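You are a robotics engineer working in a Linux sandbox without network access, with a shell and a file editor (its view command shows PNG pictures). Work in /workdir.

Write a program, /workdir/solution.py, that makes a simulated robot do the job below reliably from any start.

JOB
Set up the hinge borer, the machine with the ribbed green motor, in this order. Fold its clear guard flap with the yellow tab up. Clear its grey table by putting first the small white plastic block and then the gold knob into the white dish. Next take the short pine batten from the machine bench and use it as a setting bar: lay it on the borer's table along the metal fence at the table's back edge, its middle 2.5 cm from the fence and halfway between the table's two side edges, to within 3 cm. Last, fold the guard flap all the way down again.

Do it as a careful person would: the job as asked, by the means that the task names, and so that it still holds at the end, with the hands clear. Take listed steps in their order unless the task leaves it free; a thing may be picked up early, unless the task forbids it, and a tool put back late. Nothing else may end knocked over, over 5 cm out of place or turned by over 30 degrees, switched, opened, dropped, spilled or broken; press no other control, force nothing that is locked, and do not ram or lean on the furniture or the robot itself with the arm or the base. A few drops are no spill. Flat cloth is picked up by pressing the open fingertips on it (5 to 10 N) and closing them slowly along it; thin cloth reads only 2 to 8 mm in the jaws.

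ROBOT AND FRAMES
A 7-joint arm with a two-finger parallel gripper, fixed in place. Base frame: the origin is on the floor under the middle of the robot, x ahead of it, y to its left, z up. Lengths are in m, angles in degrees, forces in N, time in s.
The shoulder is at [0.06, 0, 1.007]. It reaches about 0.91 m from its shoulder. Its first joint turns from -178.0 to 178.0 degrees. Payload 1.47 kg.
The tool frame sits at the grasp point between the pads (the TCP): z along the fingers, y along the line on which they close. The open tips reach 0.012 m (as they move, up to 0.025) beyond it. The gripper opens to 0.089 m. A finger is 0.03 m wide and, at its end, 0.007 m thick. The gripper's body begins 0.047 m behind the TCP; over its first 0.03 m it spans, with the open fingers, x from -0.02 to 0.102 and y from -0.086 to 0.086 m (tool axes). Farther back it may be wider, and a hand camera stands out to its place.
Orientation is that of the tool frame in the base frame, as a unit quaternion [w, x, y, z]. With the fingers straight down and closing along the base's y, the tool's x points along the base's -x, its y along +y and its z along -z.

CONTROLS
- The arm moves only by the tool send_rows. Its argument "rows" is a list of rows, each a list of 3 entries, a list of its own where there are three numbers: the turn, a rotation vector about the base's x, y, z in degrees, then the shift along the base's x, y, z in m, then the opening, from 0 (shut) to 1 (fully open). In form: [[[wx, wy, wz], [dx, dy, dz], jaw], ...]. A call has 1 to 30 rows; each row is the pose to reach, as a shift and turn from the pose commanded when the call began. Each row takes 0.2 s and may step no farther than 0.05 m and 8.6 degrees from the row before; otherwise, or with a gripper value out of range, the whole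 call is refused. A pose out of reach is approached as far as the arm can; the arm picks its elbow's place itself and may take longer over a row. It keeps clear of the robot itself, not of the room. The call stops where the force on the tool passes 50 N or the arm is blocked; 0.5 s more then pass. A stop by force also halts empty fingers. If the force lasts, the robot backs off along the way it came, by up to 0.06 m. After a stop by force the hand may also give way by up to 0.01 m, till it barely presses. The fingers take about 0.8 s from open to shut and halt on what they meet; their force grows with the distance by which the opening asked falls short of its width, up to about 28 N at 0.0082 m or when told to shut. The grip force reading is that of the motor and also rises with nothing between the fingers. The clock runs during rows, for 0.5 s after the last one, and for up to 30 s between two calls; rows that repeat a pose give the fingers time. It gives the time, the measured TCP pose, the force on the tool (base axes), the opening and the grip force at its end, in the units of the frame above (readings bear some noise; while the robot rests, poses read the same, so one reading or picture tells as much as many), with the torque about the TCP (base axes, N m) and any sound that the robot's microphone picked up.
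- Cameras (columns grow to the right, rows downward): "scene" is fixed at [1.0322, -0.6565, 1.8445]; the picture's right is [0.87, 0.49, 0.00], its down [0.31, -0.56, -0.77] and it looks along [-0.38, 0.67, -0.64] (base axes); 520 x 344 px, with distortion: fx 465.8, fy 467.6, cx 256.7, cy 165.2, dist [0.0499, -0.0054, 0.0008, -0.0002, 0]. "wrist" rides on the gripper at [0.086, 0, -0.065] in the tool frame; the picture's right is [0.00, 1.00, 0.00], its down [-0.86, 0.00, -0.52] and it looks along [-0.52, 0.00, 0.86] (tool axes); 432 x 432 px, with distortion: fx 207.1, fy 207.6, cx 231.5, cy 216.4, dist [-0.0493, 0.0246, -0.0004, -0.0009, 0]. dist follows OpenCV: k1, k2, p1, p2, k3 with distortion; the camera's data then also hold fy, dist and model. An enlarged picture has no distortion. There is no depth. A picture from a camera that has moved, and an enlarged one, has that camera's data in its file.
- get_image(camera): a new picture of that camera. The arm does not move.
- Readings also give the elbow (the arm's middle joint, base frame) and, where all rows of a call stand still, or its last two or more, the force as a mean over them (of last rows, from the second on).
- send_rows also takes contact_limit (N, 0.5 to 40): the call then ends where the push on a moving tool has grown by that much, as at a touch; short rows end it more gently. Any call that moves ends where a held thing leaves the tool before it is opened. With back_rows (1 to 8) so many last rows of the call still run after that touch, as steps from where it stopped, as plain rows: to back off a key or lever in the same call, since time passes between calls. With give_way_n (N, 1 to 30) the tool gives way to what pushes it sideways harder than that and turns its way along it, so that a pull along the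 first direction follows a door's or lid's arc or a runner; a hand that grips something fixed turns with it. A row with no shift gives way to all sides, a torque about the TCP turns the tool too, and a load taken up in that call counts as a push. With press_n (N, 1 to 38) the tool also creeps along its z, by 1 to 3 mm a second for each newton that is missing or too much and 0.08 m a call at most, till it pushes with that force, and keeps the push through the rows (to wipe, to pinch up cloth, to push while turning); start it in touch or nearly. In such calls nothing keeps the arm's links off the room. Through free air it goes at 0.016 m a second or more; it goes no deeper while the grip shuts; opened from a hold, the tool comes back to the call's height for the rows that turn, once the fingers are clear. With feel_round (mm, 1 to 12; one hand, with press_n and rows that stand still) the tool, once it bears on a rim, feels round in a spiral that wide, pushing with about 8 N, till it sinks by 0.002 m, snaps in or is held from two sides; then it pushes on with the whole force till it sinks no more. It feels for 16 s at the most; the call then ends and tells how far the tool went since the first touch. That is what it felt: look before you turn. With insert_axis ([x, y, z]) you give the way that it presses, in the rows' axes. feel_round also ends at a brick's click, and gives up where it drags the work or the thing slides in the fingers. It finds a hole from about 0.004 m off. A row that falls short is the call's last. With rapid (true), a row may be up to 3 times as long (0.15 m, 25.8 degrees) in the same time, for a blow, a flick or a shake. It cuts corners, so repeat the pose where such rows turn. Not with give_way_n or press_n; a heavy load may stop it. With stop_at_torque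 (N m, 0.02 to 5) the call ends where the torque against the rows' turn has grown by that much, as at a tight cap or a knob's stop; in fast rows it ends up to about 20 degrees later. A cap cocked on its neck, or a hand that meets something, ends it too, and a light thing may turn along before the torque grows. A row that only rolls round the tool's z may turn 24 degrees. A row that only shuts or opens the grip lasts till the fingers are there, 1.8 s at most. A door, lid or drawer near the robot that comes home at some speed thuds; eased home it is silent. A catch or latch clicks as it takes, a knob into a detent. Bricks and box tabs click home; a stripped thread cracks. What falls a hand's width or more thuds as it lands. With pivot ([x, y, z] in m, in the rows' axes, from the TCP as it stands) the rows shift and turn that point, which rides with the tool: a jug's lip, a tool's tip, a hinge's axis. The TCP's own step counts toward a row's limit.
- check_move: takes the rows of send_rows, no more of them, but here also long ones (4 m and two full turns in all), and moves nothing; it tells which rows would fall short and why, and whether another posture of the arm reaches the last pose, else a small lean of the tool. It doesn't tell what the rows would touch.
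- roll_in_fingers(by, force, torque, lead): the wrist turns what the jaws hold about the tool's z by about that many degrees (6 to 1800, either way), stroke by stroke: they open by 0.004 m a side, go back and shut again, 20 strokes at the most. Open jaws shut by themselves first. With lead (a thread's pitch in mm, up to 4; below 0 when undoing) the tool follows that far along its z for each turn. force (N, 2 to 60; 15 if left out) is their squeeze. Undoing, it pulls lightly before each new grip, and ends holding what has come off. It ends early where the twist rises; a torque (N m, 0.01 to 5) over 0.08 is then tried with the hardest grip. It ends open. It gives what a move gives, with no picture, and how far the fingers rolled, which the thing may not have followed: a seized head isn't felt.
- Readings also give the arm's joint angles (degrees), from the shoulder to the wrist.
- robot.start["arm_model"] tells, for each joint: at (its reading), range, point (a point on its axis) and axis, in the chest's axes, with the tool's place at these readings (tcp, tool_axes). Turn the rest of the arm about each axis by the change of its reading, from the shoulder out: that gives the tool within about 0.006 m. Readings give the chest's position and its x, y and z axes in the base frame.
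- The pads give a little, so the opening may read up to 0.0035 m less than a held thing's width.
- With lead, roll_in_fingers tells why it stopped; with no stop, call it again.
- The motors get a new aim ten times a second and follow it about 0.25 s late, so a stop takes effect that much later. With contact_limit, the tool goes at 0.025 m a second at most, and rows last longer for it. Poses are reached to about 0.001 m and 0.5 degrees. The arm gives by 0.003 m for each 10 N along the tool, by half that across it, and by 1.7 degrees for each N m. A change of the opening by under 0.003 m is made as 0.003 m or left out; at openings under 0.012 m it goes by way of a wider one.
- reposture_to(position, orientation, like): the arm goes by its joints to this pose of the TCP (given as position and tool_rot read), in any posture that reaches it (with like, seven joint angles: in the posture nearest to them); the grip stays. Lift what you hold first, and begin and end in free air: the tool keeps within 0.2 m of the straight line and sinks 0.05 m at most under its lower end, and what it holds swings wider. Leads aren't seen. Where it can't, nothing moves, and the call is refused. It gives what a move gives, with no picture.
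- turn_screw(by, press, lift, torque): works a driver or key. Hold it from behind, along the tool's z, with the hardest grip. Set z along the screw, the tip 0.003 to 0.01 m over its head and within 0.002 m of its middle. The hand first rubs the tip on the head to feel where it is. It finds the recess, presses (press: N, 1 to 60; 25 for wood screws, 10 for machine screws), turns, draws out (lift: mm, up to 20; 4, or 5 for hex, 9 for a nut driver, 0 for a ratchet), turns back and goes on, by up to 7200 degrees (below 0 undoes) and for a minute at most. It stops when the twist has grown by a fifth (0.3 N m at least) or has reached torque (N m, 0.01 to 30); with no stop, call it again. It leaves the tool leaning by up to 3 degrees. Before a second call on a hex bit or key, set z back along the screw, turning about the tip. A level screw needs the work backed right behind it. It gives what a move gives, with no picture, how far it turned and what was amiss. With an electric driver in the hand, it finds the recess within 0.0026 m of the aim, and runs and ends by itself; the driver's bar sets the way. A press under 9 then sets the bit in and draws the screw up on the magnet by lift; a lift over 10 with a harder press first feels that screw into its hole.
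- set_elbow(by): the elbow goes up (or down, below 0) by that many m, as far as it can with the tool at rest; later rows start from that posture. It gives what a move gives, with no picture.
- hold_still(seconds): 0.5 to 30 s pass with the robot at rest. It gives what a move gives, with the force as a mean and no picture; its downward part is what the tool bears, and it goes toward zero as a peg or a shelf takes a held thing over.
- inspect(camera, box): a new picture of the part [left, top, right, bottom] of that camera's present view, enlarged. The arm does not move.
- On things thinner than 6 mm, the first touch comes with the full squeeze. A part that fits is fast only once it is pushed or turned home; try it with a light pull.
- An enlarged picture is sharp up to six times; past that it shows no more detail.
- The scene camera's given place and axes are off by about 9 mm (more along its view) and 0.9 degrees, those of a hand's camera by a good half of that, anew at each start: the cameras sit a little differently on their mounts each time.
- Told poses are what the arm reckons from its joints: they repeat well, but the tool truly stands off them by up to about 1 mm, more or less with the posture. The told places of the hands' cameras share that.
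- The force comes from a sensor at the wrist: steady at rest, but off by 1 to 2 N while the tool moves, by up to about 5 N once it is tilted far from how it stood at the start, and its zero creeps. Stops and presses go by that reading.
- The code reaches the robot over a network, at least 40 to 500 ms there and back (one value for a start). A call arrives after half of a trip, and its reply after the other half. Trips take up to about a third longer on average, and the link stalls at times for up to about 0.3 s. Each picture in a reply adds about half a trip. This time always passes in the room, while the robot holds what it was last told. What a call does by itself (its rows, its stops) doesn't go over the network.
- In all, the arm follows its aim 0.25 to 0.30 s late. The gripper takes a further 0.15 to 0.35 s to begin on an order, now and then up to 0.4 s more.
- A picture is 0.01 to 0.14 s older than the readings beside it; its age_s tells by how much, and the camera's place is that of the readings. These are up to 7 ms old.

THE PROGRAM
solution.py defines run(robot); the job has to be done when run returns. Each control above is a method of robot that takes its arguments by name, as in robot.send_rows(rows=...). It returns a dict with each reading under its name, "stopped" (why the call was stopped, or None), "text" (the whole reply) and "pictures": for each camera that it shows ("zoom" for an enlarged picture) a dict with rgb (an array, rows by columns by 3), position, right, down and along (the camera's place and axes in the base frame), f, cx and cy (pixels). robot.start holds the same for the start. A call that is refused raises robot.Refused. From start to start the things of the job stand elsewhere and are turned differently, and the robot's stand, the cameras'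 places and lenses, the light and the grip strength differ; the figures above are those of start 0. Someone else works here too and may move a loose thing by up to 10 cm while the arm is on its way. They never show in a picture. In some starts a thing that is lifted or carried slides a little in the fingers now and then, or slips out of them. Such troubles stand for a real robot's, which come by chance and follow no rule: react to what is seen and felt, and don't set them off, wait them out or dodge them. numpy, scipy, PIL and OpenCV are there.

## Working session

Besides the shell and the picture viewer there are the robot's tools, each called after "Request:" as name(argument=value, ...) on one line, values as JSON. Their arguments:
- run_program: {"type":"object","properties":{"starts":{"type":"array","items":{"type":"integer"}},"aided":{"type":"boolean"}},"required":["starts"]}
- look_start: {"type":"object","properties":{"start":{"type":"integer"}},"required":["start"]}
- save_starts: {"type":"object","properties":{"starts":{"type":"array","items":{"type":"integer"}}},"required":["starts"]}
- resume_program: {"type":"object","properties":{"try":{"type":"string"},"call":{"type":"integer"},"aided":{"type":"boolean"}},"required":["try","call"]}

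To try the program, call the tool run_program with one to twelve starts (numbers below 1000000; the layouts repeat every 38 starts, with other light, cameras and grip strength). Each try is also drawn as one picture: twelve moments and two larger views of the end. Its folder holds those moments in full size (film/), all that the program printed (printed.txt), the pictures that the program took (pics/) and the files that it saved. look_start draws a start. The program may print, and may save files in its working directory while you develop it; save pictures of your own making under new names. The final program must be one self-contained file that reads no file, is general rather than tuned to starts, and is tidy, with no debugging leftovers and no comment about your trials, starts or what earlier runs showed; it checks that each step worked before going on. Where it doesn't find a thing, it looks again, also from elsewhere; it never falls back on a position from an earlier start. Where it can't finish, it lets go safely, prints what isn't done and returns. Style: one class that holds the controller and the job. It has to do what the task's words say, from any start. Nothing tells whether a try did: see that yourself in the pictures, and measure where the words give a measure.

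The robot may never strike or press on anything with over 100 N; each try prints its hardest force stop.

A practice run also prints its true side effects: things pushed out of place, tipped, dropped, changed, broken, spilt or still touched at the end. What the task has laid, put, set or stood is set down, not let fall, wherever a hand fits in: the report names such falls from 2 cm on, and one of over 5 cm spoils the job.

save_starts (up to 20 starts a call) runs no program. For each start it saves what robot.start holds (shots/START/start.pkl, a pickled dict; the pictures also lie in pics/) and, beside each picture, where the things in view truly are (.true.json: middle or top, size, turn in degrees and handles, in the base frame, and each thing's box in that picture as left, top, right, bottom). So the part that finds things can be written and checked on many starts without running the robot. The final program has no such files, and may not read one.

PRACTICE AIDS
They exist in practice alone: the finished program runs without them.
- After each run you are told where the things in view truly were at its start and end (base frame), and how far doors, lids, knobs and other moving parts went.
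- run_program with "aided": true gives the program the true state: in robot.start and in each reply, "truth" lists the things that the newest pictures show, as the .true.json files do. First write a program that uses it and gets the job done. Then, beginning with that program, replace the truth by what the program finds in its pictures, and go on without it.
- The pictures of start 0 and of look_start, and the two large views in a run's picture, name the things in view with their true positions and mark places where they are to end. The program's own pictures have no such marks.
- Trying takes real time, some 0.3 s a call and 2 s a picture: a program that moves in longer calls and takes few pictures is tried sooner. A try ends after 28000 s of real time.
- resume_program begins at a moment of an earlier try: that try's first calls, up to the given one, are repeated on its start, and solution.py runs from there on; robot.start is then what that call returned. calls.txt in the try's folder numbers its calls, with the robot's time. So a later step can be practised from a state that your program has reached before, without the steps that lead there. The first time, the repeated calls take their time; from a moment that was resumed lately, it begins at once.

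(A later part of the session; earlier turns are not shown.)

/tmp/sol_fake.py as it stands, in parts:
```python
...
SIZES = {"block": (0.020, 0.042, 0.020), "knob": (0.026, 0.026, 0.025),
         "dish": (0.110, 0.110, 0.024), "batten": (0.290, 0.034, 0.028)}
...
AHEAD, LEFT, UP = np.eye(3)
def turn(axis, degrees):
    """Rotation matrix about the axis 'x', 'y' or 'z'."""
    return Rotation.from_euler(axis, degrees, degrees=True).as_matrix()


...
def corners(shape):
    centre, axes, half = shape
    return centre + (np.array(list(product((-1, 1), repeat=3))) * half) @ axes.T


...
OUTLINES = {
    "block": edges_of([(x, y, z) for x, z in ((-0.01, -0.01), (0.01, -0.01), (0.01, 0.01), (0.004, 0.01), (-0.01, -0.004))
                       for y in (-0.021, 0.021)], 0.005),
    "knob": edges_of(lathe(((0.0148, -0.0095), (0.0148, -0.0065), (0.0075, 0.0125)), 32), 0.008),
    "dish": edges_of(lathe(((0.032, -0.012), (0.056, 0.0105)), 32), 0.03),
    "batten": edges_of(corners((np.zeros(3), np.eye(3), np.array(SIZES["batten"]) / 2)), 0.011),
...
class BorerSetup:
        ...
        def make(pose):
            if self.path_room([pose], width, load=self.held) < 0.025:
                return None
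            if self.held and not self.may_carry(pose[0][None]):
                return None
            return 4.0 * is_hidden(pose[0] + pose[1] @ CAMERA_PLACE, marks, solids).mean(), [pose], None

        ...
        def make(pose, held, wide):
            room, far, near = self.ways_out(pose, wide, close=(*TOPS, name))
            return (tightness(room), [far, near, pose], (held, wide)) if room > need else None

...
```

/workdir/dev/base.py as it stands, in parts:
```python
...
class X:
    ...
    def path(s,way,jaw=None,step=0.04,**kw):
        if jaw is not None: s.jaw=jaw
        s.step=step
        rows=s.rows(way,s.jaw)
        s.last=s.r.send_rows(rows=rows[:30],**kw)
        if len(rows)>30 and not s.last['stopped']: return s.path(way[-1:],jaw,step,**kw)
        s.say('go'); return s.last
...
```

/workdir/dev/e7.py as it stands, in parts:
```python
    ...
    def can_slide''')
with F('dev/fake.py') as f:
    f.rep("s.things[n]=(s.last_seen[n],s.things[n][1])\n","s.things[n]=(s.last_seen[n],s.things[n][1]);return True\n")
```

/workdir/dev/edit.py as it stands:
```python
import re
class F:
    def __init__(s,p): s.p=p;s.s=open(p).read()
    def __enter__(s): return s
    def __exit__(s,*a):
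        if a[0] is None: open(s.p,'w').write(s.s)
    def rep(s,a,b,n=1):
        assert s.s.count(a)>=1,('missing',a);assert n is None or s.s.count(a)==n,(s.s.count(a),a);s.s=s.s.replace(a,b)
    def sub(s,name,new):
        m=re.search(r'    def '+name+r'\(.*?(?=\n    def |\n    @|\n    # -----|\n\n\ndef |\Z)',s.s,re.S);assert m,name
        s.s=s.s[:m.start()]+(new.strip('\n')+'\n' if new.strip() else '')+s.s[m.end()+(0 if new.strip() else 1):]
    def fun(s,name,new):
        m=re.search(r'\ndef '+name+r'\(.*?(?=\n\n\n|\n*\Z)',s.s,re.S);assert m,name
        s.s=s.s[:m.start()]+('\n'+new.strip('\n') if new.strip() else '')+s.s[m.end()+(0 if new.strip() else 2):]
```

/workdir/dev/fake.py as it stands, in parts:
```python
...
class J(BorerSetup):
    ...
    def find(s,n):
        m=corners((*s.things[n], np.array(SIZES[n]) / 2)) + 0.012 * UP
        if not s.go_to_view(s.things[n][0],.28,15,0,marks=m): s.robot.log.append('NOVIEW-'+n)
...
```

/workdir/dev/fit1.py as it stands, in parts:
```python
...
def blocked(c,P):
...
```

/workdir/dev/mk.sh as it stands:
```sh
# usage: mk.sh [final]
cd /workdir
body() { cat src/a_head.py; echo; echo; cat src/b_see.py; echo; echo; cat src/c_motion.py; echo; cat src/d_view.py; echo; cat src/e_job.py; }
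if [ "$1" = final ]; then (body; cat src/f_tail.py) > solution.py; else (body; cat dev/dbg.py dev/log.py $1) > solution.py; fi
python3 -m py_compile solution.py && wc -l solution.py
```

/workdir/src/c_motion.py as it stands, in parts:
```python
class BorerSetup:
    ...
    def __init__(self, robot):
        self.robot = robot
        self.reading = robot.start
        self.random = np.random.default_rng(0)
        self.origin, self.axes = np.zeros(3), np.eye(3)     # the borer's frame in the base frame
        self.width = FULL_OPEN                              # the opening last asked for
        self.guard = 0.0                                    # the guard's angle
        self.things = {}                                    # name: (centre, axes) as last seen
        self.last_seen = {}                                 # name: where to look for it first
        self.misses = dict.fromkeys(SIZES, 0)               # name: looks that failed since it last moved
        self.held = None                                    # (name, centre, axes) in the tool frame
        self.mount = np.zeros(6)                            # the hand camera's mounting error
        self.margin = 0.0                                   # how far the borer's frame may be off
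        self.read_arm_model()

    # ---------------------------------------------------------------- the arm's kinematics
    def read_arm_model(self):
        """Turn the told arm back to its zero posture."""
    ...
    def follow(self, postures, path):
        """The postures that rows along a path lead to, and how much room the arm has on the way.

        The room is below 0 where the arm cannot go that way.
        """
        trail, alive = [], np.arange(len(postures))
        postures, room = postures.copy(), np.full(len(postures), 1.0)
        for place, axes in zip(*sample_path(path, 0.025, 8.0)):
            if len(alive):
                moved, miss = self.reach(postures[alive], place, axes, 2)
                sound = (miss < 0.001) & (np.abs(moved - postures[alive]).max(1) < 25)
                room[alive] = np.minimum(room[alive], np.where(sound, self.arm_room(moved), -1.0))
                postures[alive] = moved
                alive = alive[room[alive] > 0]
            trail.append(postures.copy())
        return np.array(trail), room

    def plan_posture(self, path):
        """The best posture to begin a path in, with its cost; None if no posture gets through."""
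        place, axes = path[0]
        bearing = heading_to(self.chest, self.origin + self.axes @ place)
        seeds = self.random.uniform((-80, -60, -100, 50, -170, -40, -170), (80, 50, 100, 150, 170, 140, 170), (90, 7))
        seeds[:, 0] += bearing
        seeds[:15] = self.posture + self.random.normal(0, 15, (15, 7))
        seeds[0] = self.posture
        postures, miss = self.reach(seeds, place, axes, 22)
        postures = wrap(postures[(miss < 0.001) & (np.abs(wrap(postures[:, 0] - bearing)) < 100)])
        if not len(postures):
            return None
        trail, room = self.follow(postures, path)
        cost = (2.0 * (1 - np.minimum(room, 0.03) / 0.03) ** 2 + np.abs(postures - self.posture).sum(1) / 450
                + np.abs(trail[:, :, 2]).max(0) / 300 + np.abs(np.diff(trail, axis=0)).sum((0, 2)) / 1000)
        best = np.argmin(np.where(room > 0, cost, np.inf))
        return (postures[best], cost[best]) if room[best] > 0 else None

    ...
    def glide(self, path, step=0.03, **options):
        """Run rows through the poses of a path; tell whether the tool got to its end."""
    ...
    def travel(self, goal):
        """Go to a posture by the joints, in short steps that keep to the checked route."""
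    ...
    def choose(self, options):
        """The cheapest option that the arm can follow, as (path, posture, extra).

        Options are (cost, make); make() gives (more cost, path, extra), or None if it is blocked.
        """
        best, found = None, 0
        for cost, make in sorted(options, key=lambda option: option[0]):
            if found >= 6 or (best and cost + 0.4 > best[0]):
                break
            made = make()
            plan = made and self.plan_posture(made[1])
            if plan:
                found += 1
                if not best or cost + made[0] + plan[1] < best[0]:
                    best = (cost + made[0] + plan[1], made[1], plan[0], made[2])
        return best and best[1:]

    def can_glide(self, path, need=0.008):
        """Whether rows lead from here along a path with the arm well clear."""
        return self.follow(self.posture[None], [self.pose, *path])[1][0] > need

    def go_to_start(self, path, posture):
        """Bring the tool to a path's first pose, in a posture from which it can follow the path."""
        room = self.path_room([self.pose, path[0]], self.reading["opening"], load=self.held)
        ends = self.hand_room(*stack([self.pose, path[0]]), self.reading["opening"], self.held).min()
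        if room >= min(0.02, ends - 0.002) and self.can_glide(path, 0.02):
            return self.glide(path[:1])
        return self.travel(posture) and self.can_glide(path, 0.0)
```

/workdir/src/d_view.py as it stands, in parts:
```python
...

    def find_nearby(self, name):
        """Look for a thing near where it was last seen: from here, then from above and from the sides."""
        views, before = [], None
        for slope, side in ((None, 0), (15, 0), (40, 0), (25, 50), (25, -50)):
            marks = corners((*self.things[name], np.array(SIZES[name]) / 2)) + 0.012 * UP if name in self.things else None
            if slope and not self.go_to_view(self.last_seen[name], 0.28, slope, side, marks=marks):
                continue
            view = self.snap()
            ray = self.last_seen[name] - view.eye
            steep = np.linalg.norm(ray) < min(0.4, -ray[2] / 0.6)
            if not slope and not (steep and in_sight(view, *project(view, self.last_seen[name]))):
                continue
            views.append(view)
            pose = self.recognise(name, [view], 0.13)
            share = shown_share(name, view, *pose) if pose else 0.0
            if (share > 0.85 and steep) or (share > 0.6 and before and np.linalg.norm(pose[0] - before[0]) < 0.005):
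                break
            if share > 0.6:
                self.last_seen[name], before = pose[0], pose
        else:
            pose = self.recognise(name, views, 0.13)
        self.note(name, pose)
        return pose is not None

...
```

```bash
cd /workdir; export OMP_NUM_THREADS=1 OPENBLAS_NUM_THREADS=1; python3 - <<'E'
import sys;sys.path.insert(0,'dev')
from edit import F
with F('src/c_motion.py') as f:
    f.rep('''        self.read_arm_model()
''','''        self.setbacks = 0                                   # planned moves in a row that did not come off
        self.read_arm_model()
''')
    f.rep('.max(1) < 25)','.max(1) < min(25 + 20 * self.setbacks, 65))')
    f.rep('''                + np.abs(trail[:, :, 2]).max(0) / 300''','''                + 0.3 * (np.abs(postures[:, 1]) < 6) + np.abs(trail[:, :, 2]).max(0) / 300''')
    f.rep('''        Options are (cost, make); make() gives (more cost, path, extra), or None if it is blocked.
        """
        best, found = None, 0
''','''        Options are (cost, make); make() gives (more cost, path, extra), or None if it is blocked.
        After a setback the costs are shaken, so that another way gets its turn.
        """
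        options = [(cost + 0.5 * self.setbacks * self.random.random(), make) for cost, make in options]
        best, found = None, 0
''')
    f.rep('''            return self.glide(path[:1])
        return self.travel(posture) and self.can_glide(path, 0.0)
''','''            ready = self.glide(path[:1])
        else:
            ready = self.travel(posture) and self.can_glide(path, 0.0)
        self.setbacks = 0 if ready else self.setbacks + 1
        return ready
''')
E
python3 dev/v.py batten 014_start79:104,112 014_start83:96 014_start81:121 014_start76:100 014_start77:119
```

```text
(no output)
```

View /workdir/dev/t.png

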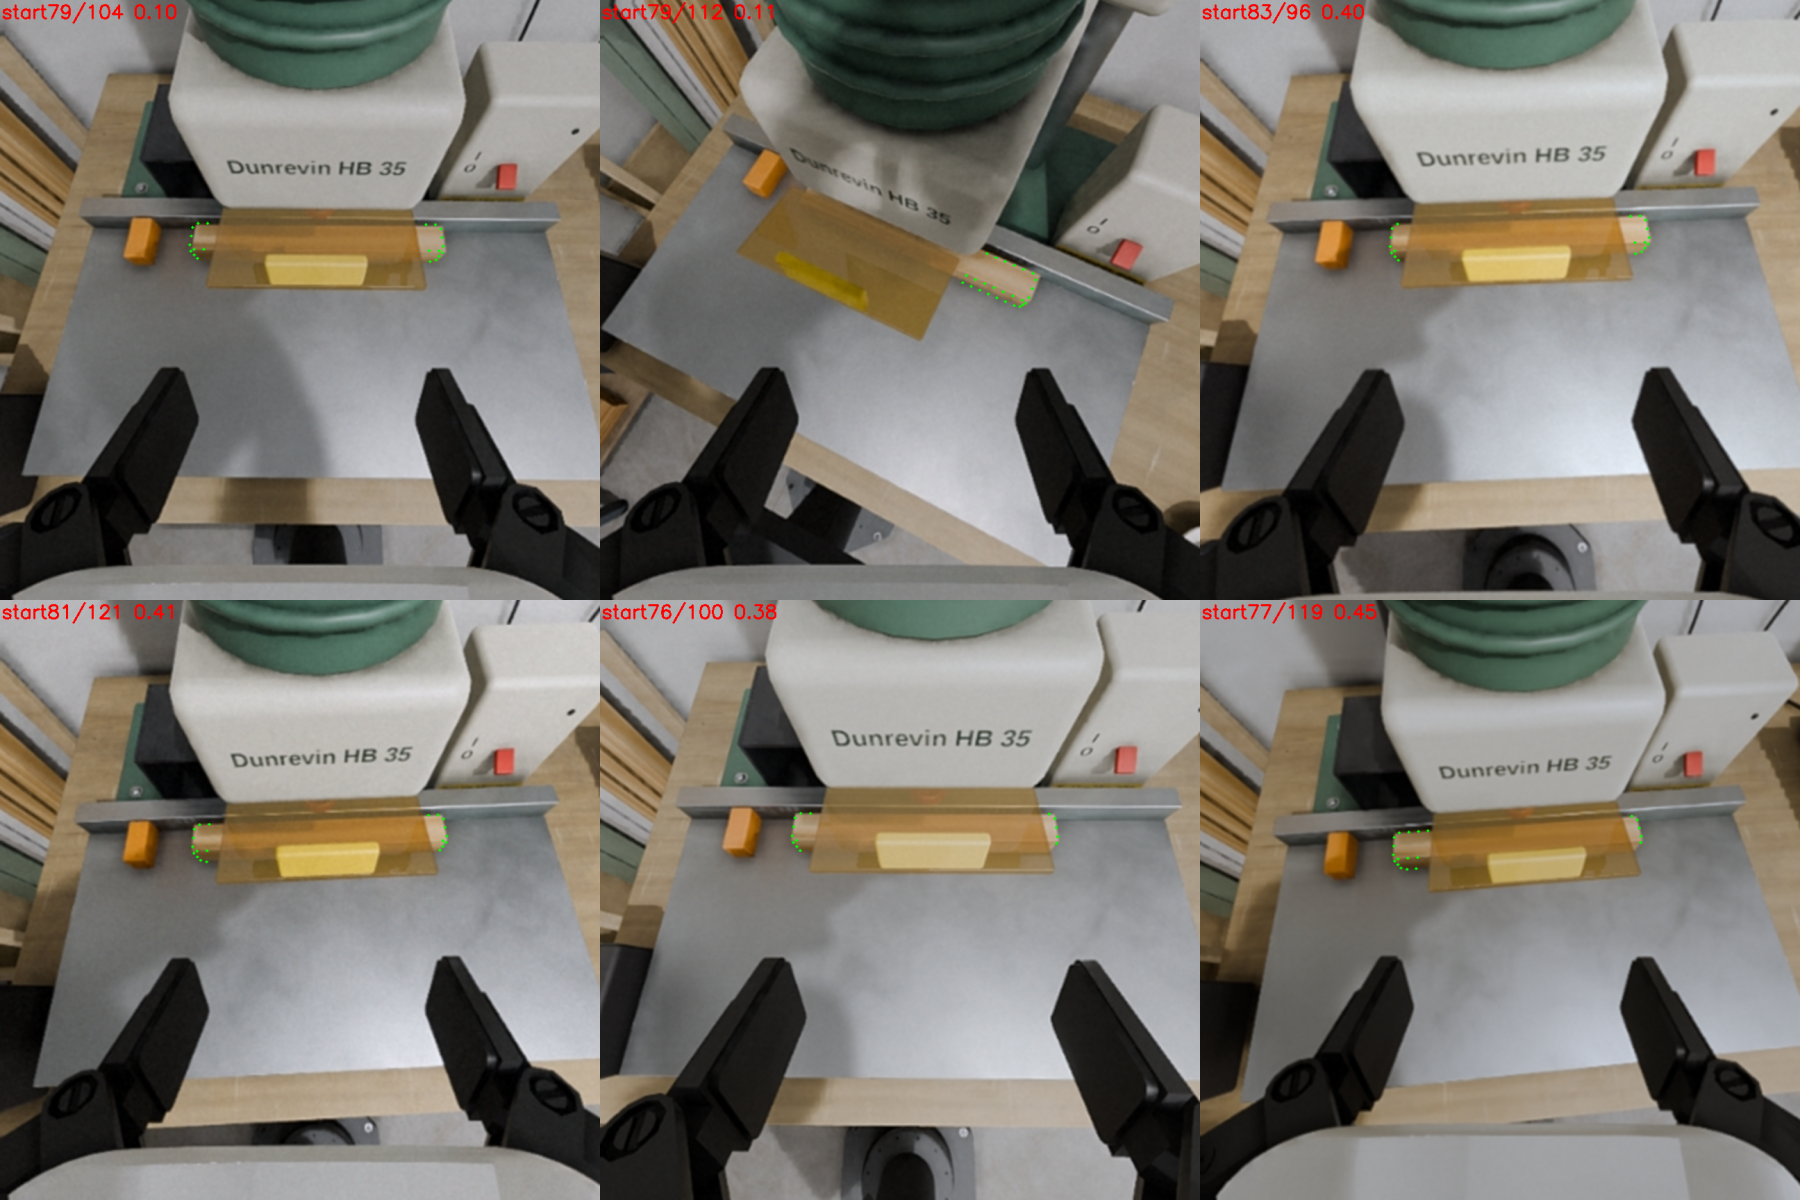

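```bash
cd /workdir; export OMP_NUM_THREADS=1 OPENBLAS_NUM_THREADS=1; python3 - <<'E'
import sys;sys.path.insert(0,'dev')
from edit import F
with F('src/d_view.py') as f:
    f.rep('''            marks = corners((*self.things[name], np.array(SIZES[name]) / 2)) + 0.012 * UP if name in self.things else None
''','''            marks = self.marks_on(name) if name in self.things else None
''')
    f.rep('''    def find_nearby(self''','''    def marks_on(self, name):
        """Points all over a thing, a little raised, that a good view has in sight."""
        centre, axes = self.things[name]
        return centre + OUTLINES[name][::3, 0] @ axes.T + 0.012 * UP

    def find_nearby(self''')
with F('dev/fake.py') as f:
    f.rep("m=corners((*s.things[n], np.array(SIZES[n]) / 2)) + 0.012 * UP","m=s.marks_on(n)")
E
sh dev/mk.sh
```

```text
1703 solution.py
```

Request:
run_program(starts=[84,86,87,88,89,90,91,92,93,94,95,96], aided=true)

```text
start 84: the program ran to its end; ended at 260 s after 125 calls; force stops 0; side effects: none; picture: runs/016_start84/film.png
truly, at the start (base frame, m): hinge borer guard middle [0.443, -0.443, 1.071], turned to -0.0 degrees (shut 0.0, open 100.0); corner block middle [0.354, -0.633, 0.95], turned -50.0 degrees; trinket dish middle [0.032, -0.664, 0.892], turned 160.0 degrees; door knob middle [0.595, -0.401, 0.952], turned -134.0 degrees; pine batten middle [0.166, -0.623, 0.894], turned 135.0 degrees; hinge borer table top [0.437, -0.437, 0.94], turned -135.0 degrees
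truly, at the end (base frame, m): hinge borer guard middle [0.443, -0.443, 1.071], turned to 0.1 degrees (shut 0.0, open 100.0); corner block middle [0.034, -0.671, 0.898], turned -77.0 degrees; trinket dish middle [0.032, -0.659, 0.892], turned 160.0 degrees; door knob middle [0.031, -0.642, 0.9], turned -177.0 degrees; pine batten middle [0.489, -0.487, 0.954], turned 45.0 degrees; hinge borer table top [0.437, -0.437, 0.94], turned -135.0 degrees; stay unit middle [0.576, -0.081, 0.927], turned 45.0 degrees; hinge borer head middle [0.548, -0.549, 1.193], slid to -0.0 (shut 0.0, open 0.075); spare bits drawer middle [0.416, -0.356, 0.75], slid to 0.0 (shut 0.0, open 0.338)
truly, parts that move: hinge borer guard turns from 0 (shut) to 100 (open) degrees: -0 at the start, -0 to 100 on the way, 0.1 at the end; hinge borer switch turns from 0 (shut) to 50 (open) degrees: -0 at the start, -0 to -0 on the way, -0 at the end; edge tape drawer slides from 0 (shut) to 338 (open) mm: 0 at the start, 0 to 0 on the way, 0 at the end; hinge borer head slides from 0 (shut) to 75 (open) mm: -0 at the start, -0 to -0 on the way, -0 at the end; hinge borer spindle turns from 0 (shut) to 360 (open) degrees: 0 at the start, 0 to 0 on the way, 0 at the end; spare bits drawer slides from 0 (shut) to 338 (open) mm: 0 at the start, 0 to 0 on the way, 0 at the end
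q0.84 t260 n125 24:guard98 34:take-block-h-5/p12/r180-True 54:take-knob-h0/p12/r0-True 74:take-batten-h52/p25/r55-True 80:push_batten 118:guard0

start 86: the program ran to its end; ended at 334 s after 151 calls; force stops 0; side effects: none; picture: runs/016_start86/film.png
truly, at the start (base frame, m): hinge borer guard middle [0.627, 0.0, 1.071], turned to -0.0 degrees (shut 0.0, open 100.0); corner block middle [0.513, -0.082, 0.95], turned -31.0 degrees; trinket dish middle [0.44, -0.521, 0.892], turned 17.0 degrees; door knob middle [0.699, 0.014, 0.952], turned -45.0 degrees; pine batten middle [0.652, -0.324, 0.894], turned -180.0 degrees; hinge borer table top [0.617, 0.0, 0.94], turned -90.0 degrees; hinge borer spindle middle [0.695, 0.0, 1.058], turned to 0.0 degrees (shut 0.0, open 360.0); hinge borer head middle [0.776, 0.0, 1.193], slid to -0.0 (shut 0.0, open 0.075); hinge borer feed lever middle [0.739, -0.163, 1.509], turned to -0.0 degrees (shut 0.0, open 50.0); hinge borer switch middle [0.747, -0.205, 1.004], turned to -0.0 degrees (shut 0.0, open 50.0)
truly, at the end (base frame, m): hinge borer guard middle [0.627, 0.0, 1.071], turned to -0.0 degrees (shut 0.0, open 100.0); corner block middle [0.448, -0.532, 0.898], turned -75.0 degrees; trinket dish middle [0.444, -0.518, 0.892], turned 17.0 degrees; door knob middle [0.45, -0.505, 0.9], turned -155.0 degrees; pine batten middle [0.691, 0.001, 0.954], turned 90.0 degrees; hinge borer table top [0.617, 0.0, 0.94], turned -90.0 degrees; hinge borer spindle middle [0.695, 0.0, 1.058], turned to 0.0 degrees (shut 0.0, open 360.0); stay unit middle [0.458, 0.35, 0.927], turned 90.0 degrees; hinge borer head middle [0.776, 0.0, 1.193], slid to -0.0 (shut 0.0, open 0.075); spare bits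 drawer middle [0.546, 0.043, 0.75], slid to 0.0 (shut 0.0, open 0.338)
truly, parts that move: hinge borer guard turns from 0 (shut) to 100 (open) degrees: -0 at the start, -0 to 100 on the way, -0 at the end; hinge borer spindle turns from 0 (shut) to 360 (open) degrees: 0 at the start, 0 to 0 on the way, 0 at the end; hinge borer head slides from 0 (shut) to 75 (open) mm: -0 at the start, -0 to -0 on the way, -0 at the end; hinge borer feed lever turns from 0 (shut) to 50 (open) degrees: -0 at the start, -0 to -0 on the way, -0 at the end; hinge borer switch turns from 0 (shut) to 50 (open) degrees: -0 at the start, -0 to -0 on the way, -0 at the end; pillar drill guard turns from 0 (shut) to 95 (open) degrees: 90 at the start, 90 to 90 on the way, 90 at the end; pillar drill spindle turns from 0 (shut) to 360 (open) degrees: 0 at the start, 0 to 0 on the way, 0 at the end; pillar drill switch turns from 0 (shut) to 50 (open) degrees: -0 at the start, -0 to -0 on the way, -0 at the end
q0.82 t334 n151 26:guard98 33:guard99 41:take-block-h-31/p12/r0-True 49:sweep_out 71:take-knob-h0/p61/r0-True 95:take-batten-h52/p25/r55-True 105:push_batten 144:guard0

start 87: the program ran to its end; ended at 295 s after 118 calls; force stops 0; side effects: none; picture: runs/016_start87/film.png
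truly, at the start (base frame, m): hinge borer guard middle [0.478, -0.478, 1.071], turned to -0.0 degrees (shut 0.0, open 100.0); corner block middle [0.457, -0.417, 0.95], turned -90.0 degrees; trinket dish middle [0.07, -0.694, 0.892], turned -135.0 degrees; door knob middle [0.586, -0.289, 0.952], turned -68.0 degrees; pine batten middle [0.24, -0.702, 0.894], turned 135.0 degrees; hinge borer table top [0.472, -0.472, 0.94], turned -135.0 degrees; hinge borer spindle middle [0.527, -0.527, 1.058], turned to 0.0 degrees (shut 0.0, open 360.0); hinge borer head middle [0.584, -0.584, 1.193], slid to -0.0 (shut 0.0, open 0.075)
truly, at the end (base frame, m): hinge borer guard middle [0.478, -0.478, 1.071], turned to 0.0 degrees (shut 0.0, open 100.0); corner block middle [0.058, -0.7, 0.898], turned -135.0 degrees; trinket dish middle [0.069, -0.69, 0.892], turned -134.0 degrees; door knob middle [0.082, -0.686, 0.9], turned -145.0 degrees; pine batten middle [0.522, -0.524, 0.954], turned 45.0 degrees; hinge borer table top [0.472, -0.472, 0.94], turned -135.0 degrees; hinge borer spindle middle [0.527, -0.527, 1.058], turned to 0.0 degrees (shut 0.0, open 360.0); hinge borer head middle [0.584, -0.584, 1.193], slid to -0.0 (shut 0.0, open 0.075); spare bits drawer middle [0.452, -0.392, 0.75], slid to 0.0 (shut 0.0, open 0.338); stay unit middle [0.651, -0.127, 0.927], turned 45.0 degrees
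truly, parts that move: hinge borer guard turns from 0 (shut) to 100 (open) degrees: -0 at the start, -0 to 100 on the way, 0 at the end; hinge borer spindle turns from 0 (shut) to 360 (open) degrees: 0 at the start, 0 to 0 on the way, 0 at the end; hinge borer head slides from 0 (shut) to 75 (open) mm: -0 at the start, -0 to -0 on the way, -0 at the end; pillar drill guard turns from 0 (shut) to 95 (open) degrees: 90 at the start, 90 to 90 on the way, 90 at the end; hinge borer switch turns from 0 (shut) to 50 (open) degrees: -0 at the start, -0 to -0 on the way, -0 at the end; pillar drill quill slides from 0 (shut) to 70 (open) mm: -0 at the start, -0 to -0 on the way, -0 at the end; pillar drill switch turns from 0 (shut) to 50 (open) degrees: -0 at the start, -0 to -0 on the way, -0 at the end; edge tape drawer slides from 0 (shut) to 338 (open) mm: 0 at the start, 0 to 0 on the way, 0 at the end
q0.85 t295 n118 25:guard99 33:take-block-h-45/p35/r180-True 53:take-knob-h-180/p0/r0-True 70:take-batten-h33/p34/r38-True 80:push_batten 112:guard0

start 88: the program ran to its end; ended at 291 s after 130 calls; force stops 0; side effects: none; picture: runs/016_start88/film.png
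truly, at the start (base frame, m): hinge borer guard middle [0.16, 0.655, 1.071], turned to -0.0 degrees (shut 0.0, open 100.0); corner block middle [0.272, 0.518, 0.95], turned -129.0 degrees; trinket dish middle [0.434, 0.11, 0.892], turned -25.0 degrees; door knob middle [0.188, 0.624, 0.952], turned 61.0 degrees; pine batten middle [0.496, 0.431, 0.894], turned -135.0 degrees; hinge borer table top [0.154, 0.649, 0.94], turned -45.0 degrees
truly, at the end (base frame, m): hinge borer guard middle [0.16, 0.655, 1.071], turned to 0.2 degrees (shut 0.0, open 100.0); corner block middle [0.422, 0.107, 0.898], turned -177.0 degrees; trinket dish middle [0.433, 0.108, 0.892], turned -22.0 degrees; door knob middle [0.451, 0.111, 0.9], turned -73.0 degrees; pine batten middle [0.205, 0.702, 0.954], turned 135.0 degrees; hinge borer table top [0.154, 0.649, 0.94], turned -45.0 degrees; hinge borer spindle middle [0.209, 0.704, 1.058], turned to 0.0 degrees (shut 0.0, open 360.0); hinge borer switch middle [0.39, 0.595, 1.004], turned to -0.0 degrees (shut 0.0, open 50.0); hinge borer head middle [0.266, 0.761, 1.193], slid to -0.0 (shut 0.0, open 0.075)
truly, parts that move: hinge borer guard turns from 0 (shut) to 100 (open) degrees: -0 at the start, -0 to 100 on the way, 0.2 at the end; hinge borer spindle turns from 0 (shut) to 360 (open) degrees: 0 at the start, 0 to 0 on the way, 0 at the end; hinge borer switch turns from 0 (shut) to 50 (open) degrees: -0 at the start, -0 to -0 on the way, -0 at the end; hinge borer head slides from 0 (shut) to 75 (open) mm: -0 at the start, -0 to -0 on the way, -0 at the end; hinge borer feed lever turns from 0 (shut) to 50 (open) degrees: -0 at the start, -0 to -0 on the way, -0 at the end; pillar drill guard turns from 0 (shut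) to 95 (open) degrees: 90 at the start, 90 to 90 on the way, 90 at the end; pillar drill quill slides from 0 (shut) to 70 (open) mm: -0 at the start, -0 to -0 on the way, -0 at the end; pillar drill switch turns from 0 (shut) to 50 (open) degrees: -0 at the start, -0 to -0 on the way, -0 at the end
q0.92 t291 n130 23:guard100 32:take-block-h5/p0/r0-True 49:take-knob-h90/p44/r180-True 68:take-batten-h-0/p0/r0-True 79:push_batten 125:guard0

start 89: the program ran to its end; ended at 257 s after 115 calls; force stops 0; side effects: door knob gold was dropped, not set down; door knob was let fall 7 cm into its place; picture: runs/016_start89/film.png
truly, at the start (base frame, m): hinge borer guard middle [0.655, -0.302, 1.071], turned to -0.0 degrees (shut 0.0, open 100.0); corner block middle [0.537, -0.383, 0.95], turned -57.0 degrees; trinket dish middle [0.245, -0.48, 0.892], turned -20.0 degrees; door knob middle [0.768, -0.115, 0.952], turned -152.0 degrees; pine batten middle [0.373, -0.446, 0.894], turned 135.0 degrees; hinge borer table top [0.649, -0.295, 0.94], turned -135.0 degrees
truly, at the end (base frame, m): hinge borer guard middle [0.634, -0.28, 1.113], turned to 99.8 degrees (shut 0.0, open 100.0); corner block middle [0.241, -0.493, 0.898], turned -109.0 degrees; trinket dish middle [0.245, -0.482, 0.892], turned -20.0 degrees; door knob middle [0.706, -0.136, 0.953], turned 86.0 degrees; pine batten middle [0.373, -0.446, 0.894], turned 135.0 degrees; hinge borer table top [0.649, -0.295, 0.94], turned -135.0 degrees; hinge borer spindle middle [0.703, -0.35, 1.058], turned to 0.0 degrees (shut 0.0, open 360.0); hinge borer head middle [0.761, -0.407, 1.193], slid to -0.0 (shut 0.0, open 0.075); spare bits drawer middle [0.628, -0.215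, 0.75], slid to 0.0 (shut 0.0, open 0.338); hinge borer switch middle [0.595, -0.531, 1.004], turned to -0.0 degrees (shut 0.0, open 50.0); stay unit middle [0.782, 0.066, 0.927], turned 45.0 degrees
truly, parts that move: hinge borer guard turns from 0 (shut) to 100 (open) degrees: -0 at the start, -0 to 100 on the way, 99.8 at the end; hinge borer spindle turns from 0 (shut) to 360 (open) degrees: 0 at the start, 0 to 0 on the way, 0 at the end; hinge borer feed lever turns from 0 (shut) to 50 (open) degrees: -0 at the start, -0 to -0 on the way, -0 at the end; pillar drill guard turns from 0 (shut) to 95 (open) degrees: 90 at the start, 90 to 90 on the way, 90 at the end; hinge borer switch turns from 0 (shut) to 50 (open) degrees: -0 at the start, -0 to -0 on the way, -0 at the end; pillar drill switch turns from 0 (shut) to 50 (open) degrees: -0 at the start, -0 to -0 on the way, -0 at the end; pillar drill spindle turns from 0 (shut) to 360 (open) degrees: 0 at the start, 0 to 0 on the way, 0 at the end; pillar drill quill slides from 0 (shut) to 70 (open) mm: -0 at the start, -0 to -0 on the way, -0 at the end
Stopped, because the knob is not found. Not done: put the knob into the dish, lay the batten along the fence, check the dish, fold the guard down.
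q0.83 t257 n115 29:guard99 40:take-block-h-12/p0/r-0-True 58:take-knob-h30/p12/r0-True 60:LOST 64:none-knob 67:none-knob 69:none-knob 71:none-knob 71:none-knob 81:none-knob 84:none-knob 87:none-knob 89:none-knob 91:none-knob 91:none-knob 100:none-knob 103:none-knob 106:none-knob 108:none-knob 110:none-knob 110:none-knob

start 90: the program ran to its end; ended at 264 s after 129 calls; force stops 0; side effects: none; picture: runs/016_start90/film.png
truly, at the start (base frame, m): hinge borer guard middle [0.627, 0.3, 1.071], turned to -0.0 degrees (shut 0.0, open 100.0); corner block middle [0.663, 0.195, 0.95], turned -31.0 degrees; trinket dish middle [0.51, -0.147, 0.892], turned -10.0 degrees; door knob middle [0.701, 0.312, 0.952], turned 173.0 degrees; pine batten middle [0.682, -0.046, 0.894], turned 180.0 degrees; hinge borer table top [0.618, 0.3, 0.94], turned -90.0 degrees; hinge borer spindle middle [0.695, 0.3, 1.058], turned to 0.0 degrees (shut 0.0, open 360.0); hinge borer head middle [0.776, 0.3, 1.193], slid to -0.0 (shut 0.0, open 0.075); hinge borer switch middle [0.746, 0.095, 1.004], turned to -0.0 degrees (shut 0.0, open 50.0); hinge borer feed lever middle [0.739, 0.137, 1.509], turned to -0.0 degrees (shut 0.0, open 50.0)
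truly, at the end (base frame, m): hinge borer guard middle [0.627, 0.3, 1.071], turned to 0.1 degrees (shut 0.0, open 100.0); corner block middle [0.514, -0.15, 0.898], turned -72.0 degrees; trinket dish middle [0.51, -0.142, 0.892], turned -14.0 degrees; door knob middle [0.499, -0.128, 0.9], turned 114.0 degrees; pine batten middle [0.689, 0.3, 0.954], turned 90.0 degrees; hinge borer table top [0.618, 0.3, 0.94], turned -90.0 degrees; hinge borer spindle middle [0.695, 0.3, 1.058], turned to 0.0 degrees (shut 0.0, open 360.0); hinge borer head middle [0.776, 0.3, 1.193], slid to -0.0 (shut 0.0, open 0.075); hinge borer switch middle [0.746, 0.095, 1.004], turned to -0.0 degrees (shut 0.0, open 50.0); spare bits drawer middle [0.546, 0.342, 0.75], slid to 0.0 (shut 0.0, open 0.338)
truly, parts that move: hinge borer guard turns from 0 (shut) to 100 (open) degrees: -0 at the start, -0 to 100 on the way, 0.1 at the end; hinge borer spindle turns from 0 (shut) to 360 (open) degrees: 0 at the start, 0 to 0 on the way, 0 at the end; hinge borer head slides from 0 (shut) to 75 (open) mm: -0 at the start, -0 to -0 on the way, -0 at the end; hinge borer switch turns from 0 (shut) to 50 (open) degrees: -0 at the start, -0 to -0 on the way, -0 at the end; hinge borer feed lever turns from 0 (shut) to 50 (open) degrees: -0 at the start, -0 to -0 on the way, -0 at the end; pillar drill guard turns from 0 (shut) to 95 (open) degrees: 90 at the start, 90 to 90 on the way, 90 at the end; pillar drill switch turns from 0 (shut) to 50 (open) degrees: -0 at the start, -0 to -0 on the way, -0 at the end; pillar drill quill slides from 0 (shut) to 70 (open) mm: -0 at the start, -0 to -0 on the way, -0 at the end
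q0.82 t264 n129 21:guard99 32:take-block-h59/p24/r180-True 40:sweep_out 64:take-knob-h0/p66/r0-True 82:take-batten-h-0/p15/r0-True 91:push_batten 126:guard0

start 91: the program ran to its end; ended at 295 s after 132 calls; force stops 0; side effects: none; picture: runs/016_start91/film.png
truly, at the start (base frame, m): hinge borer guard middle [0.577, 0.0, 1.071], turned to -0.0 degrees (shut 0.0, open 100.0); corner block middle [0.607, -0.169, 0.95], turned 154.0 degrees; trinket dish middle [0.383, -0.551, 0.892], turned -76.0 degrees; door knob middle [0.554, 0.158, 0.952], turned 134.0 degrees; pine batten middle [0.646, -0.409, 0.894], turned -180.0 degrees; hinge borer table top [0.567, 0.0, 0.94], turned -90.0 degrees; hinge borer spindle middle [0.645, 0.0, 1.058], turned to 0.0 degrees (shut 0.0, open 360.0); hinge borer head middle [0.726, 0.0, 1.193], slid to -0.0 (shut 0.0, open 0.075); hinge borer feed lever middle [0.689, -0.163, 1.509], turned to -0.0 degrees (shut 0.0, open 50.0)
truly, at the end (base frame, m): hinge borer guard middle [0.577, 0.0, 1.071], turned to -0.0 degrees (shut 0.0, open 100.0); corner block middle [0.374, -0.544, 0.898], turned 100.0 degrees; trinket dish middle [0.379, -0.556, 0.892], turned -79.0 degrees; door knob middle [0.375, -0.573, 0.9], turned 156.0 degrees; pine batten middle [0.64, 0.003, 0.954], turned -90.0 degrees; hinge borer table top [0.567, 0.0, 0.94], turned -90.0 degrees; hinge borer spindle middle [0.645, 0.0, 1.058], turned to 0.0 degrees (shut 0.0, open 360.0); stay unit middle [0.404, 0.35, 0.927], turned 90.0 degrees; hinge borer head middle [0.726, 0.0, 1.193], slid to -0.0 (shut 0.0, open 0.075); spare bits drawer middle [0.496, 0.043, 0.75], slid to 0.0 (shut 0.0, open 0.338)
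truly, parts that move: hinge borer guard turns from 0 (shut) to 100 (open) degrees: -0 at the start, -0 to 100 on the way, -0 at the end; hinge borer spindle turns from 0 (shut) to 360 (open) degrees: 0 at the start, 0 to 0 on the way, 0 at the end; hinge borer head slides from 0 (shut) to 75 (open) mm: -0 at the start, -0 to -0 on the way, -0 at the end; hinge borer feed lever turns from 0 (shut) to 50 (open) degrees: -0 at the start, -0 to -0 on the way, -0 at the end; pillar drill guard turns from 0 (shut) to 95 (open) degrees: 90 at the start, 90 to 90 on the way, 90 at the end; pillar drill switch turns from 0 (shut) to 50 (open) degrees: -0 at the start, -0 to -0 on the way, -0 at the end; pillar drill quill slides from 0 (shut) to 70 (open) mm: -0 at the start, -0 to -0 on the way, -0 at the end; hinge borer switch turns from 0 (shut) to 50 (open) degrees: -0 at the start, -0 to -0 on the way, -0 at the end
q0.83 t295 n132 28:guard100 35:none-block 36:take-block-h-25/p12/r0-False 44:take-block-h65/p44/r180-True 64:take-knob-h-105/p0/r-0-True 84:take-batten-h-18/p30/r159-True 93:push_batten 128:guard0

start 92: the program ran to its end; ended at 250 s after 111 calls; force stops 0; side effects: none; picture: runs/016_start92/film.png
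truly, at the start (base frame, m): hinge borer guard middle [0.627, -0.05, 1.071], turned to -0.0 degrees (shut 0.0, open 100.0); corner block middle [0.582, -0.185, 0.95], turned 63.0 degrees; trinket dish middle [0.435, -0.6, 0.892], turned -146.0 degrees; door knob middle [0.579, 0.155, 0.952], turned -142.0 degrees; pine batten middle [0.487, -0.396, 0.894], turned 180.0 degrees; hinge borer table top [0.618, -0.05, 0.94], turned -90.0 degrees
truly, at the end (base frame, m): hinge borer guard middle [0.627, -0.05, 1.071], turned to -0.0 degrees (shut 0.0, open 100.0); corner block middle [0.446, -0.592, 0.898], turned 29.0 degrees; trinket dish middle [0.433, -0.597, 0.892], turned -147.0 degrees; door knob middle [0.424, -0.611, 0.9], turned 154.0 degrees; pine batten middle [0.689, -0.048, 0.954], turned -90.0 degrees; hinge borer table top [0.618, -0.05, 0.94], turned -90.0 degrees; stay unit middle [0.5, 0.28, 0.927], turned 90.0 degrees; hinge borer spindle middle [0.695, -0.05, 1.058], turned to 0.0 degrees (shut 0.0, open 360.0); hinge borer head middle [0.776, -0.05, 1.193], slid to -0.0 (shut 0.0, open 0.075); spare bits drawer middle [0.546, -0.008, 0.75], slid to 0.0 (shut 0.0, open 0.338)
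truly, parts that move: hinge borer guard turns from 0 (shut) to 100 (open) degrees: -0 at the start, -0 to 100 on the way, -0 at the end; pillar drill guard turns from 0 (shut) to 95 (open) degrees: 90 at the start, 90 to 90 on the way, 90 at the end; hinge borer switch turns from 0 (shut) to 50 (open) degrees: -0 at the start, -0 to -0 on the way, -0 at the end; pillar drill spindle turns from 0 (shut) to 360 (open) degrees: 0 at the start, 0 to 0 on the way, 0 at the end; pillar drill quill slides from 0 (shut) to 70 (open) mm: -0 at the start, -0 to -0 on the way, -0 at the end; pillar drill switch turns from 0 (shut) to 50 (open) degrees: -0 at the start, -0 to -0 on the way, -0 at the end; edge tape drawer slides from 0 (shut) to 338 (open) mm: 0 at the start, 0 to 0 on the way, 0 at the end; hinge borer spindle turns from 0 (shut) to 360 (open) degrees: 0 at the start, 0 to 0 on the way, 0 at the end
q0.82 t250 n111 22:guard100 29:none-block 30:take-block-h62/p12/r180-False 37:take-block-h64/p12/r-180-True 55:take-knob-h-105/p0/r-0-True 71:take-batten-h-180/p0/r0-True 80:push_batten 107:guard0

start 93: the program ran to its end; ended at 267 s after 112 calls; force stops 0; side effects: none; picture: runs/016_start93/film.png
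truly, at the start (base frame, m): hinge borer guard middle [0.408, -0.478, 1.071], turned to -0.0 degrees (shut 0.0, open 100.0); corner block middle [0.251, -0.51, 0.95], turned 170.0 degrees; trinket dish middle [0.0, -0.618, 0.892], turned 141.0 degrees; door knob middle [0.483, -0.267, 0.952], turned 49.0 degrees; pine batten middle [0.123, -0.827, 0.894], turned 135.0 degrees; hinge borer table top [0.401, -0.472, 0.94], turned -135.0 degrees
truly, at the end (base frame, m): hinge borer guard middle [0.408, -0.478, 1.071], turned to -0.0 degrees (shut 0.0, open 100.0); corner block middle [-0.009, -0.61, 0.898], turned 140.0 degrees; trinket dish middle [0.0, -0.619, 0.892], turned 134.0 degrees; door knob middle [0.01, -0.63, 0.9], turned -38.0 degrees; pine batten middle [0.452, -0.523, 0.954], turned 45.0 degrees; hinge borer table top [0.401, -0.472, 0.94], turned -135.0 degrees; hinge borer spindle middle [0.456, -0.527, 1.058], turned to 0.0 degrees (shut 0.0, open 360.0); stay unit middle [0.541, -0.117, 0.927], turned 45.0 degrees; hinge borer head middle [0.513, -0.584, 1.193], slid to -0.0 (shut 0.0, open 0.075); spare bits drawer middle [0.381, -0.392, 0.75], slid to 0.0 (shut 0.0, open 0.338)
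truly, parts that move: hinge borer guard turns from 0 (shut) to 100 (open) degrees: -0 at the start, -0 to 100 on the way, -0 at the end; pillar drill spindle turns from 0 (shut) to 360 (open) degrees: 0 at the start, 0 to 0 on the way, 0 at the end; edge tape drawer slides from 0 (shut) to 338 (open) mm: 0 at the start, 0 to 0 on the way, 0 at the end; hinge borer spindle turns from 0 (shut) to 360 (open) degrees: 0 at the start, 0 to 0 on the way, 0 at the end; hinge borer switch turns from 0 (shut) to 50 (open) degrees: -0 at the start, -0 to -0 on the way, -0 at the end; hinge borer head slides from 0 (shut) to 75 (open) mm: -0 at the start, -0 to -0 on the way, -0 at the end; spare bits drawer slides from 0 (shut) to 338 (open) mm: 0 at the start, 0 to 0 on the way, 0 at the end
q0.85 t267 n112 21:guard98 29:take-block-h34/p12/r-0-True 48:take-knob-h-105/p0/r-0-True 67:take-batten-h-12/p41/r-15-True 74:push_batten 106:guard1

start 94: the program ran to its end; ended at 280 s after 129 calls; force stops 0; side effects: none; picture: runs/016_start94/film.png
truly, at the start (base frame, m): hinge borer guard middle [0.443, -0.443, 1.071], turned to -0.0 degrees (shut 0.0, open 100.0); corner block middle [0.378, -0.419, 0.95], turned -102.0 degrees; trinket dish middle [0.042, -0.687, 0.892], turned 39.0 degrees; door knob middle [0.446, -0.275, 0.952], turned 31.0 degrees; pine batten middle [0.18, -0.628, 0.894], turned 135.0 degrees; hinge borer table top [0.437, -0.437, 0.94], turned -135.0 degrees
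truly, at the end (base frame, m): hinge borer guard middle [0.443, -0.443, 1.071], turned to 0.0 degrees (shut 0.0, open 100.0); corner block middle [0.032, -0.697, 0.898], turned -127.0 degrees; trinket dish middle [0.041, -0.684, 0.892], turned 41.0 degrees; door knob middle [0.049, -0.676, 0.9], turned -43.0 degrees; pine batten middle [0.487, -0.487, 0.954], turned -135.0 degrees; hinge borer table top [0.437, -0.437, 0.94], turned -135.0 degrees; hinge borer spindle middle [0.491, -0.491, 1.058], turned to 0.0 degrees (shut 0.0, open 360.0); stay unit middle [0.587, -0.092, 0.927], turned 45.0 degrees; hinge borer head middle [0.549, -0.549, 1.193], slid to -0.0 (shut 0.0, open 0.075); spare bits drawer middle [0.416, -0.356, 0.75], slid to 0.0 (shut 0.0, open 0.338)
truly, parts that move: hinge borer guard turns from 0 (shut) to 100 (open) degrees: -0 at the start, -0 to 100 on the way, 0 at the end; pillar drill guard turns from 0 (shut) to 95 (open) degrees: 90 at the start, 90 to 90 on the way, 90 at the end; hinge borer switch turns from 0 (shut) to 50 (open) degrees: -0 at the start, -0 to -0 on the way, -0 at the end; pillar drill spindle turns from 0 (shut) to 360 (open) degrees: 0 at the start, 0 to 0 on the way, 0 at the end; pillar drill quill slides from 0 (shut) to 70 (open) mm: -0 at the start, -0 to -0 on the way, -0 at the end; pillar drill switch turns from 0 (shut) to 50 (open) degrees: -0 at the start, -0 to -0 on the way, -0 at the end; edge tape drawer slides from 0 (shut) to 338 (open) mm: 0 at the start, 0 to 0 on the way, 0 at the end; hinge borer spindle turns from 0 (shut) to 360 (open) degrees: 0 at the start, 0 to 0 on the way, 0 at the end
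q0.81 t280 n129 25:guard98 33:take-block-h-56/p44/r180-True 50:take-knob-h-180/p0/r0-False 58:take-knob-h-180/p0/r0-True 66:drag 82:take-batten-h7/p15/r0-True 92:push_batten 120:guard0

start 95: the program ran to its end; ended at 314 s after 148 calls; force stops 0; side effects: none; picture: runs/016_start95/film.png
truly, at the start (base frame, m): hinge borer guard middle [0.408, -0.478, 1.071], turned to -0.0 degrees (shut 0.0, open 100.0); corner block middle [0.351, -0.451, 0.95], turned -1.0 degrees; trinket dish middle [0.058, -0.608, 0.892], turned -176.0 degrees; door knob middle [0.464, -0.519, 0.952], turned 88.0 degrees; pine batten middle [0.242, -0.798, 0.894], turned 135.0 degrees; hinge borer table top [0.401, -0.472, 0.94], turned -135.0 degrees; hinge borer spindle middle [0.456, -0.527, 1.058], turned to 0.0 degrees (shut 0.0, open 360.0); hinge borer head middle [0.513, -0.584, 1.193], slid to -0.0 (shut 0.0, open 0.075); stay unit middle [0.543, -0.119, 0.927], turned 45.0 degrees
truly, at the end (base frame, m): hinge borer guard middle [0.407, -0.478, 1.071], turned to 0.6 degrees (shut 0.0, open 100.0); corner block middle [0.073, -0.616, 0.898], turned -34.0 degrees; trinket dish middle [0.06, -0.608, 0.892], turned -178.0 degrees; door knob middle [0.052, -0.601, 0.9], turned 45.0 degrees; pine batten middle [0.451, -0.524, 0.954], turned -135.0 degrees; hinge borer table top [0.401, -0.472, 0.94], turned -135.0 degrees; hinge borer spindle middle [0.456, -0.527, 1.058], turned to 0.0 degrees (shut 0.0, open 360.0); stay unit middle [0.543, -0.119, 0.927], turned 45.0 degrees; hinge borer head middle [0.513, -0.584, 1.193], slid to -0.0 (shut 0.0, open 0.075); spare bits drawer middle [0.381, -0.392, 0.75], slid to 0.0 (shut 0.0, open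 0.338)
truly, parts that move: hinge borer guard turns from 0 (shut) to 100 (open) degrees: -0 at the start, -0 to 100 on the way, 0.6 at the end; hinge borer spindle turns from 0 (shut) to 360 (open) degrees: 0 at the start, 0 to 0 on the way, 0 at the end; hinge borer head slides from 0 (shut) to 75 (open) mm: -0 at the start, -0 to -0 on the way, -0 at the end; pillar drill guard turns from 0 (shut) to 95 (open) degrees: 90 at the start, 90 to 90 on the way, 90 at the end; hinge borer switch turns from 0 (shut) to 50 (open) degrees: -0 at the start, -0 to -0 on the way, -0 at the end; pillar drill quill slides from 0 (shut) to 70 (open) mm: -0 at the start, -0 to -0 on the way, -0 at the end; edge tape drawer slides from 0 (shut) to 338 (open) mm: 0 at the start, 0 to 0 on the way, 0 at the end; hinge borer feed lever turns from 0 (shut) to 50 (open) degrees: -0 at the start, -0 to -0 on the way, -0 at the end
q0.83 t314 n148 26:guard100 32:ERR-block12 33:take-block-h42/p35/r180-False 46:take-block-h-47/p0/r0-True 54:sweep_out 81:take-knob-h-15/p61/r-0-True 96:take-batten-h12/p41/r15-True 102:push_batten 142:guard0

start 96: the program ran to its end; ended at 377 s after 148 calls; force stops 0; side effects: none; picture: runs/016_start96/film.png
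truly, at the start (base frame, m): hinge borer guard middle [0.443, -0.443, 1.071], turned to -0.0 degrees (shut 0.0, open 100.0); corner block middle [0.359, -0.444, 0.95], turned 112.0 degrees; trinket dish middle [-0.018, -0.657, 0.892], turned 33.0 degrees; door knob middle [0.554, -0.389, 0.952], turned 99.0 degrees; pine batten middle [0.172, -0.649, 0.894], turned 135.0 degrees; hinge borer table top [0.437, -0.437, 0.94], turned -135.0 degrees; hinge borer spindle middle [0.491, -0.492, 1.058], turned to 0.0 degrees (shut 0.0, open 360.0); hinge borer head middle [0.548, -0.549, 1.193], slid to -0.0 (shut 0.0, open 0.075); hinge borer switch middle [0.383, -0.673, 1.004], turned to -0.0 degrees (shut 0.0, open 50.0)
truly, at the end (base frame, m): hinge borer guard middle [0.443, -0.443, 1.071], turned to 0.0 degrees (shut 0.0, open 100.0); corner block middle [-0.019, -0.649, 0.898], turned 67.0 degrees; trinket dish middle [-0.022, -0.658, 0.892], turned 30.0 degrees; door knob middle [-0.027, -0.671, 0.9], turned 155.0 degrees; pine batten middle [0.488, -0.489, 0.954], turned -135.0 degrees; hinge borer table top [0.437, -0.437, 0.94], turned -135.0 degrees; hinge borer spindle middle [0.491, -0.492, 1.058], turned to 0.0 degrees (shut 0.0, open 360.0); hinge borer head middle [0.548, -0.549, 1.193], slid to -0.0 (shut 0.0, open 0.075); spare bits drawer middle [0.416, -0.356, 0.75], slid to 0.0 (shut 0.0, open 0.338); stay unit middle [0.616, -0.091, 0.927], turned 45.0 degrees
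truly, parts that move: hinge borer guard turns from 0 (shut) to 100 (open) degrees: -0 at the start, -0 to 100 on the way, 0 at the end; hinge borer spindle turns from 0 (shut) to 360 (open) degrees: 0 at the start, 0 to 0 on the way, 0 at the end; hinge borer head slides from 0 (shut) to 75 (open) mm: -0 at the start, -0 to -0 on the way, -0 at the end; hinge borer switch turns from 0 (shut) to 50 (open) degrees: -0 at the start, -0 to -0 on the way, -0 at the end; pillar drill guard turns from 0 (shut) to 95 (open) degrees: 90 at the start, 90 to 90 on the way, 90 at the end; pillar drill spindle turns from 0 (shut) to 360 (open) degrees: 0 at the start, 0 to 0 on the way, 0 at the end; pillar drill quill slides from 0 (shut) to 70 (open) mm: -0 at the start, -0 to -0 on the way, -0 at the end; pillar drill switch turns from 0 (shut) to 50 (open) degrees: -0 at the start, -0 to -0 on the way, -0 at the end
q0.87 t376 n148 25:guard98 33:take-block-h-25/p35/r180-False 43:take-block-h-22/p35/r180-False 54:take-block-h-22/p35/r180-True 71:take-knob-h-30/p24/r180-False 82:take-knob-h-105/p0/r-0-True 100:take-batten-h33/p18/r-146-True 110:push_batten 141:guard0
```

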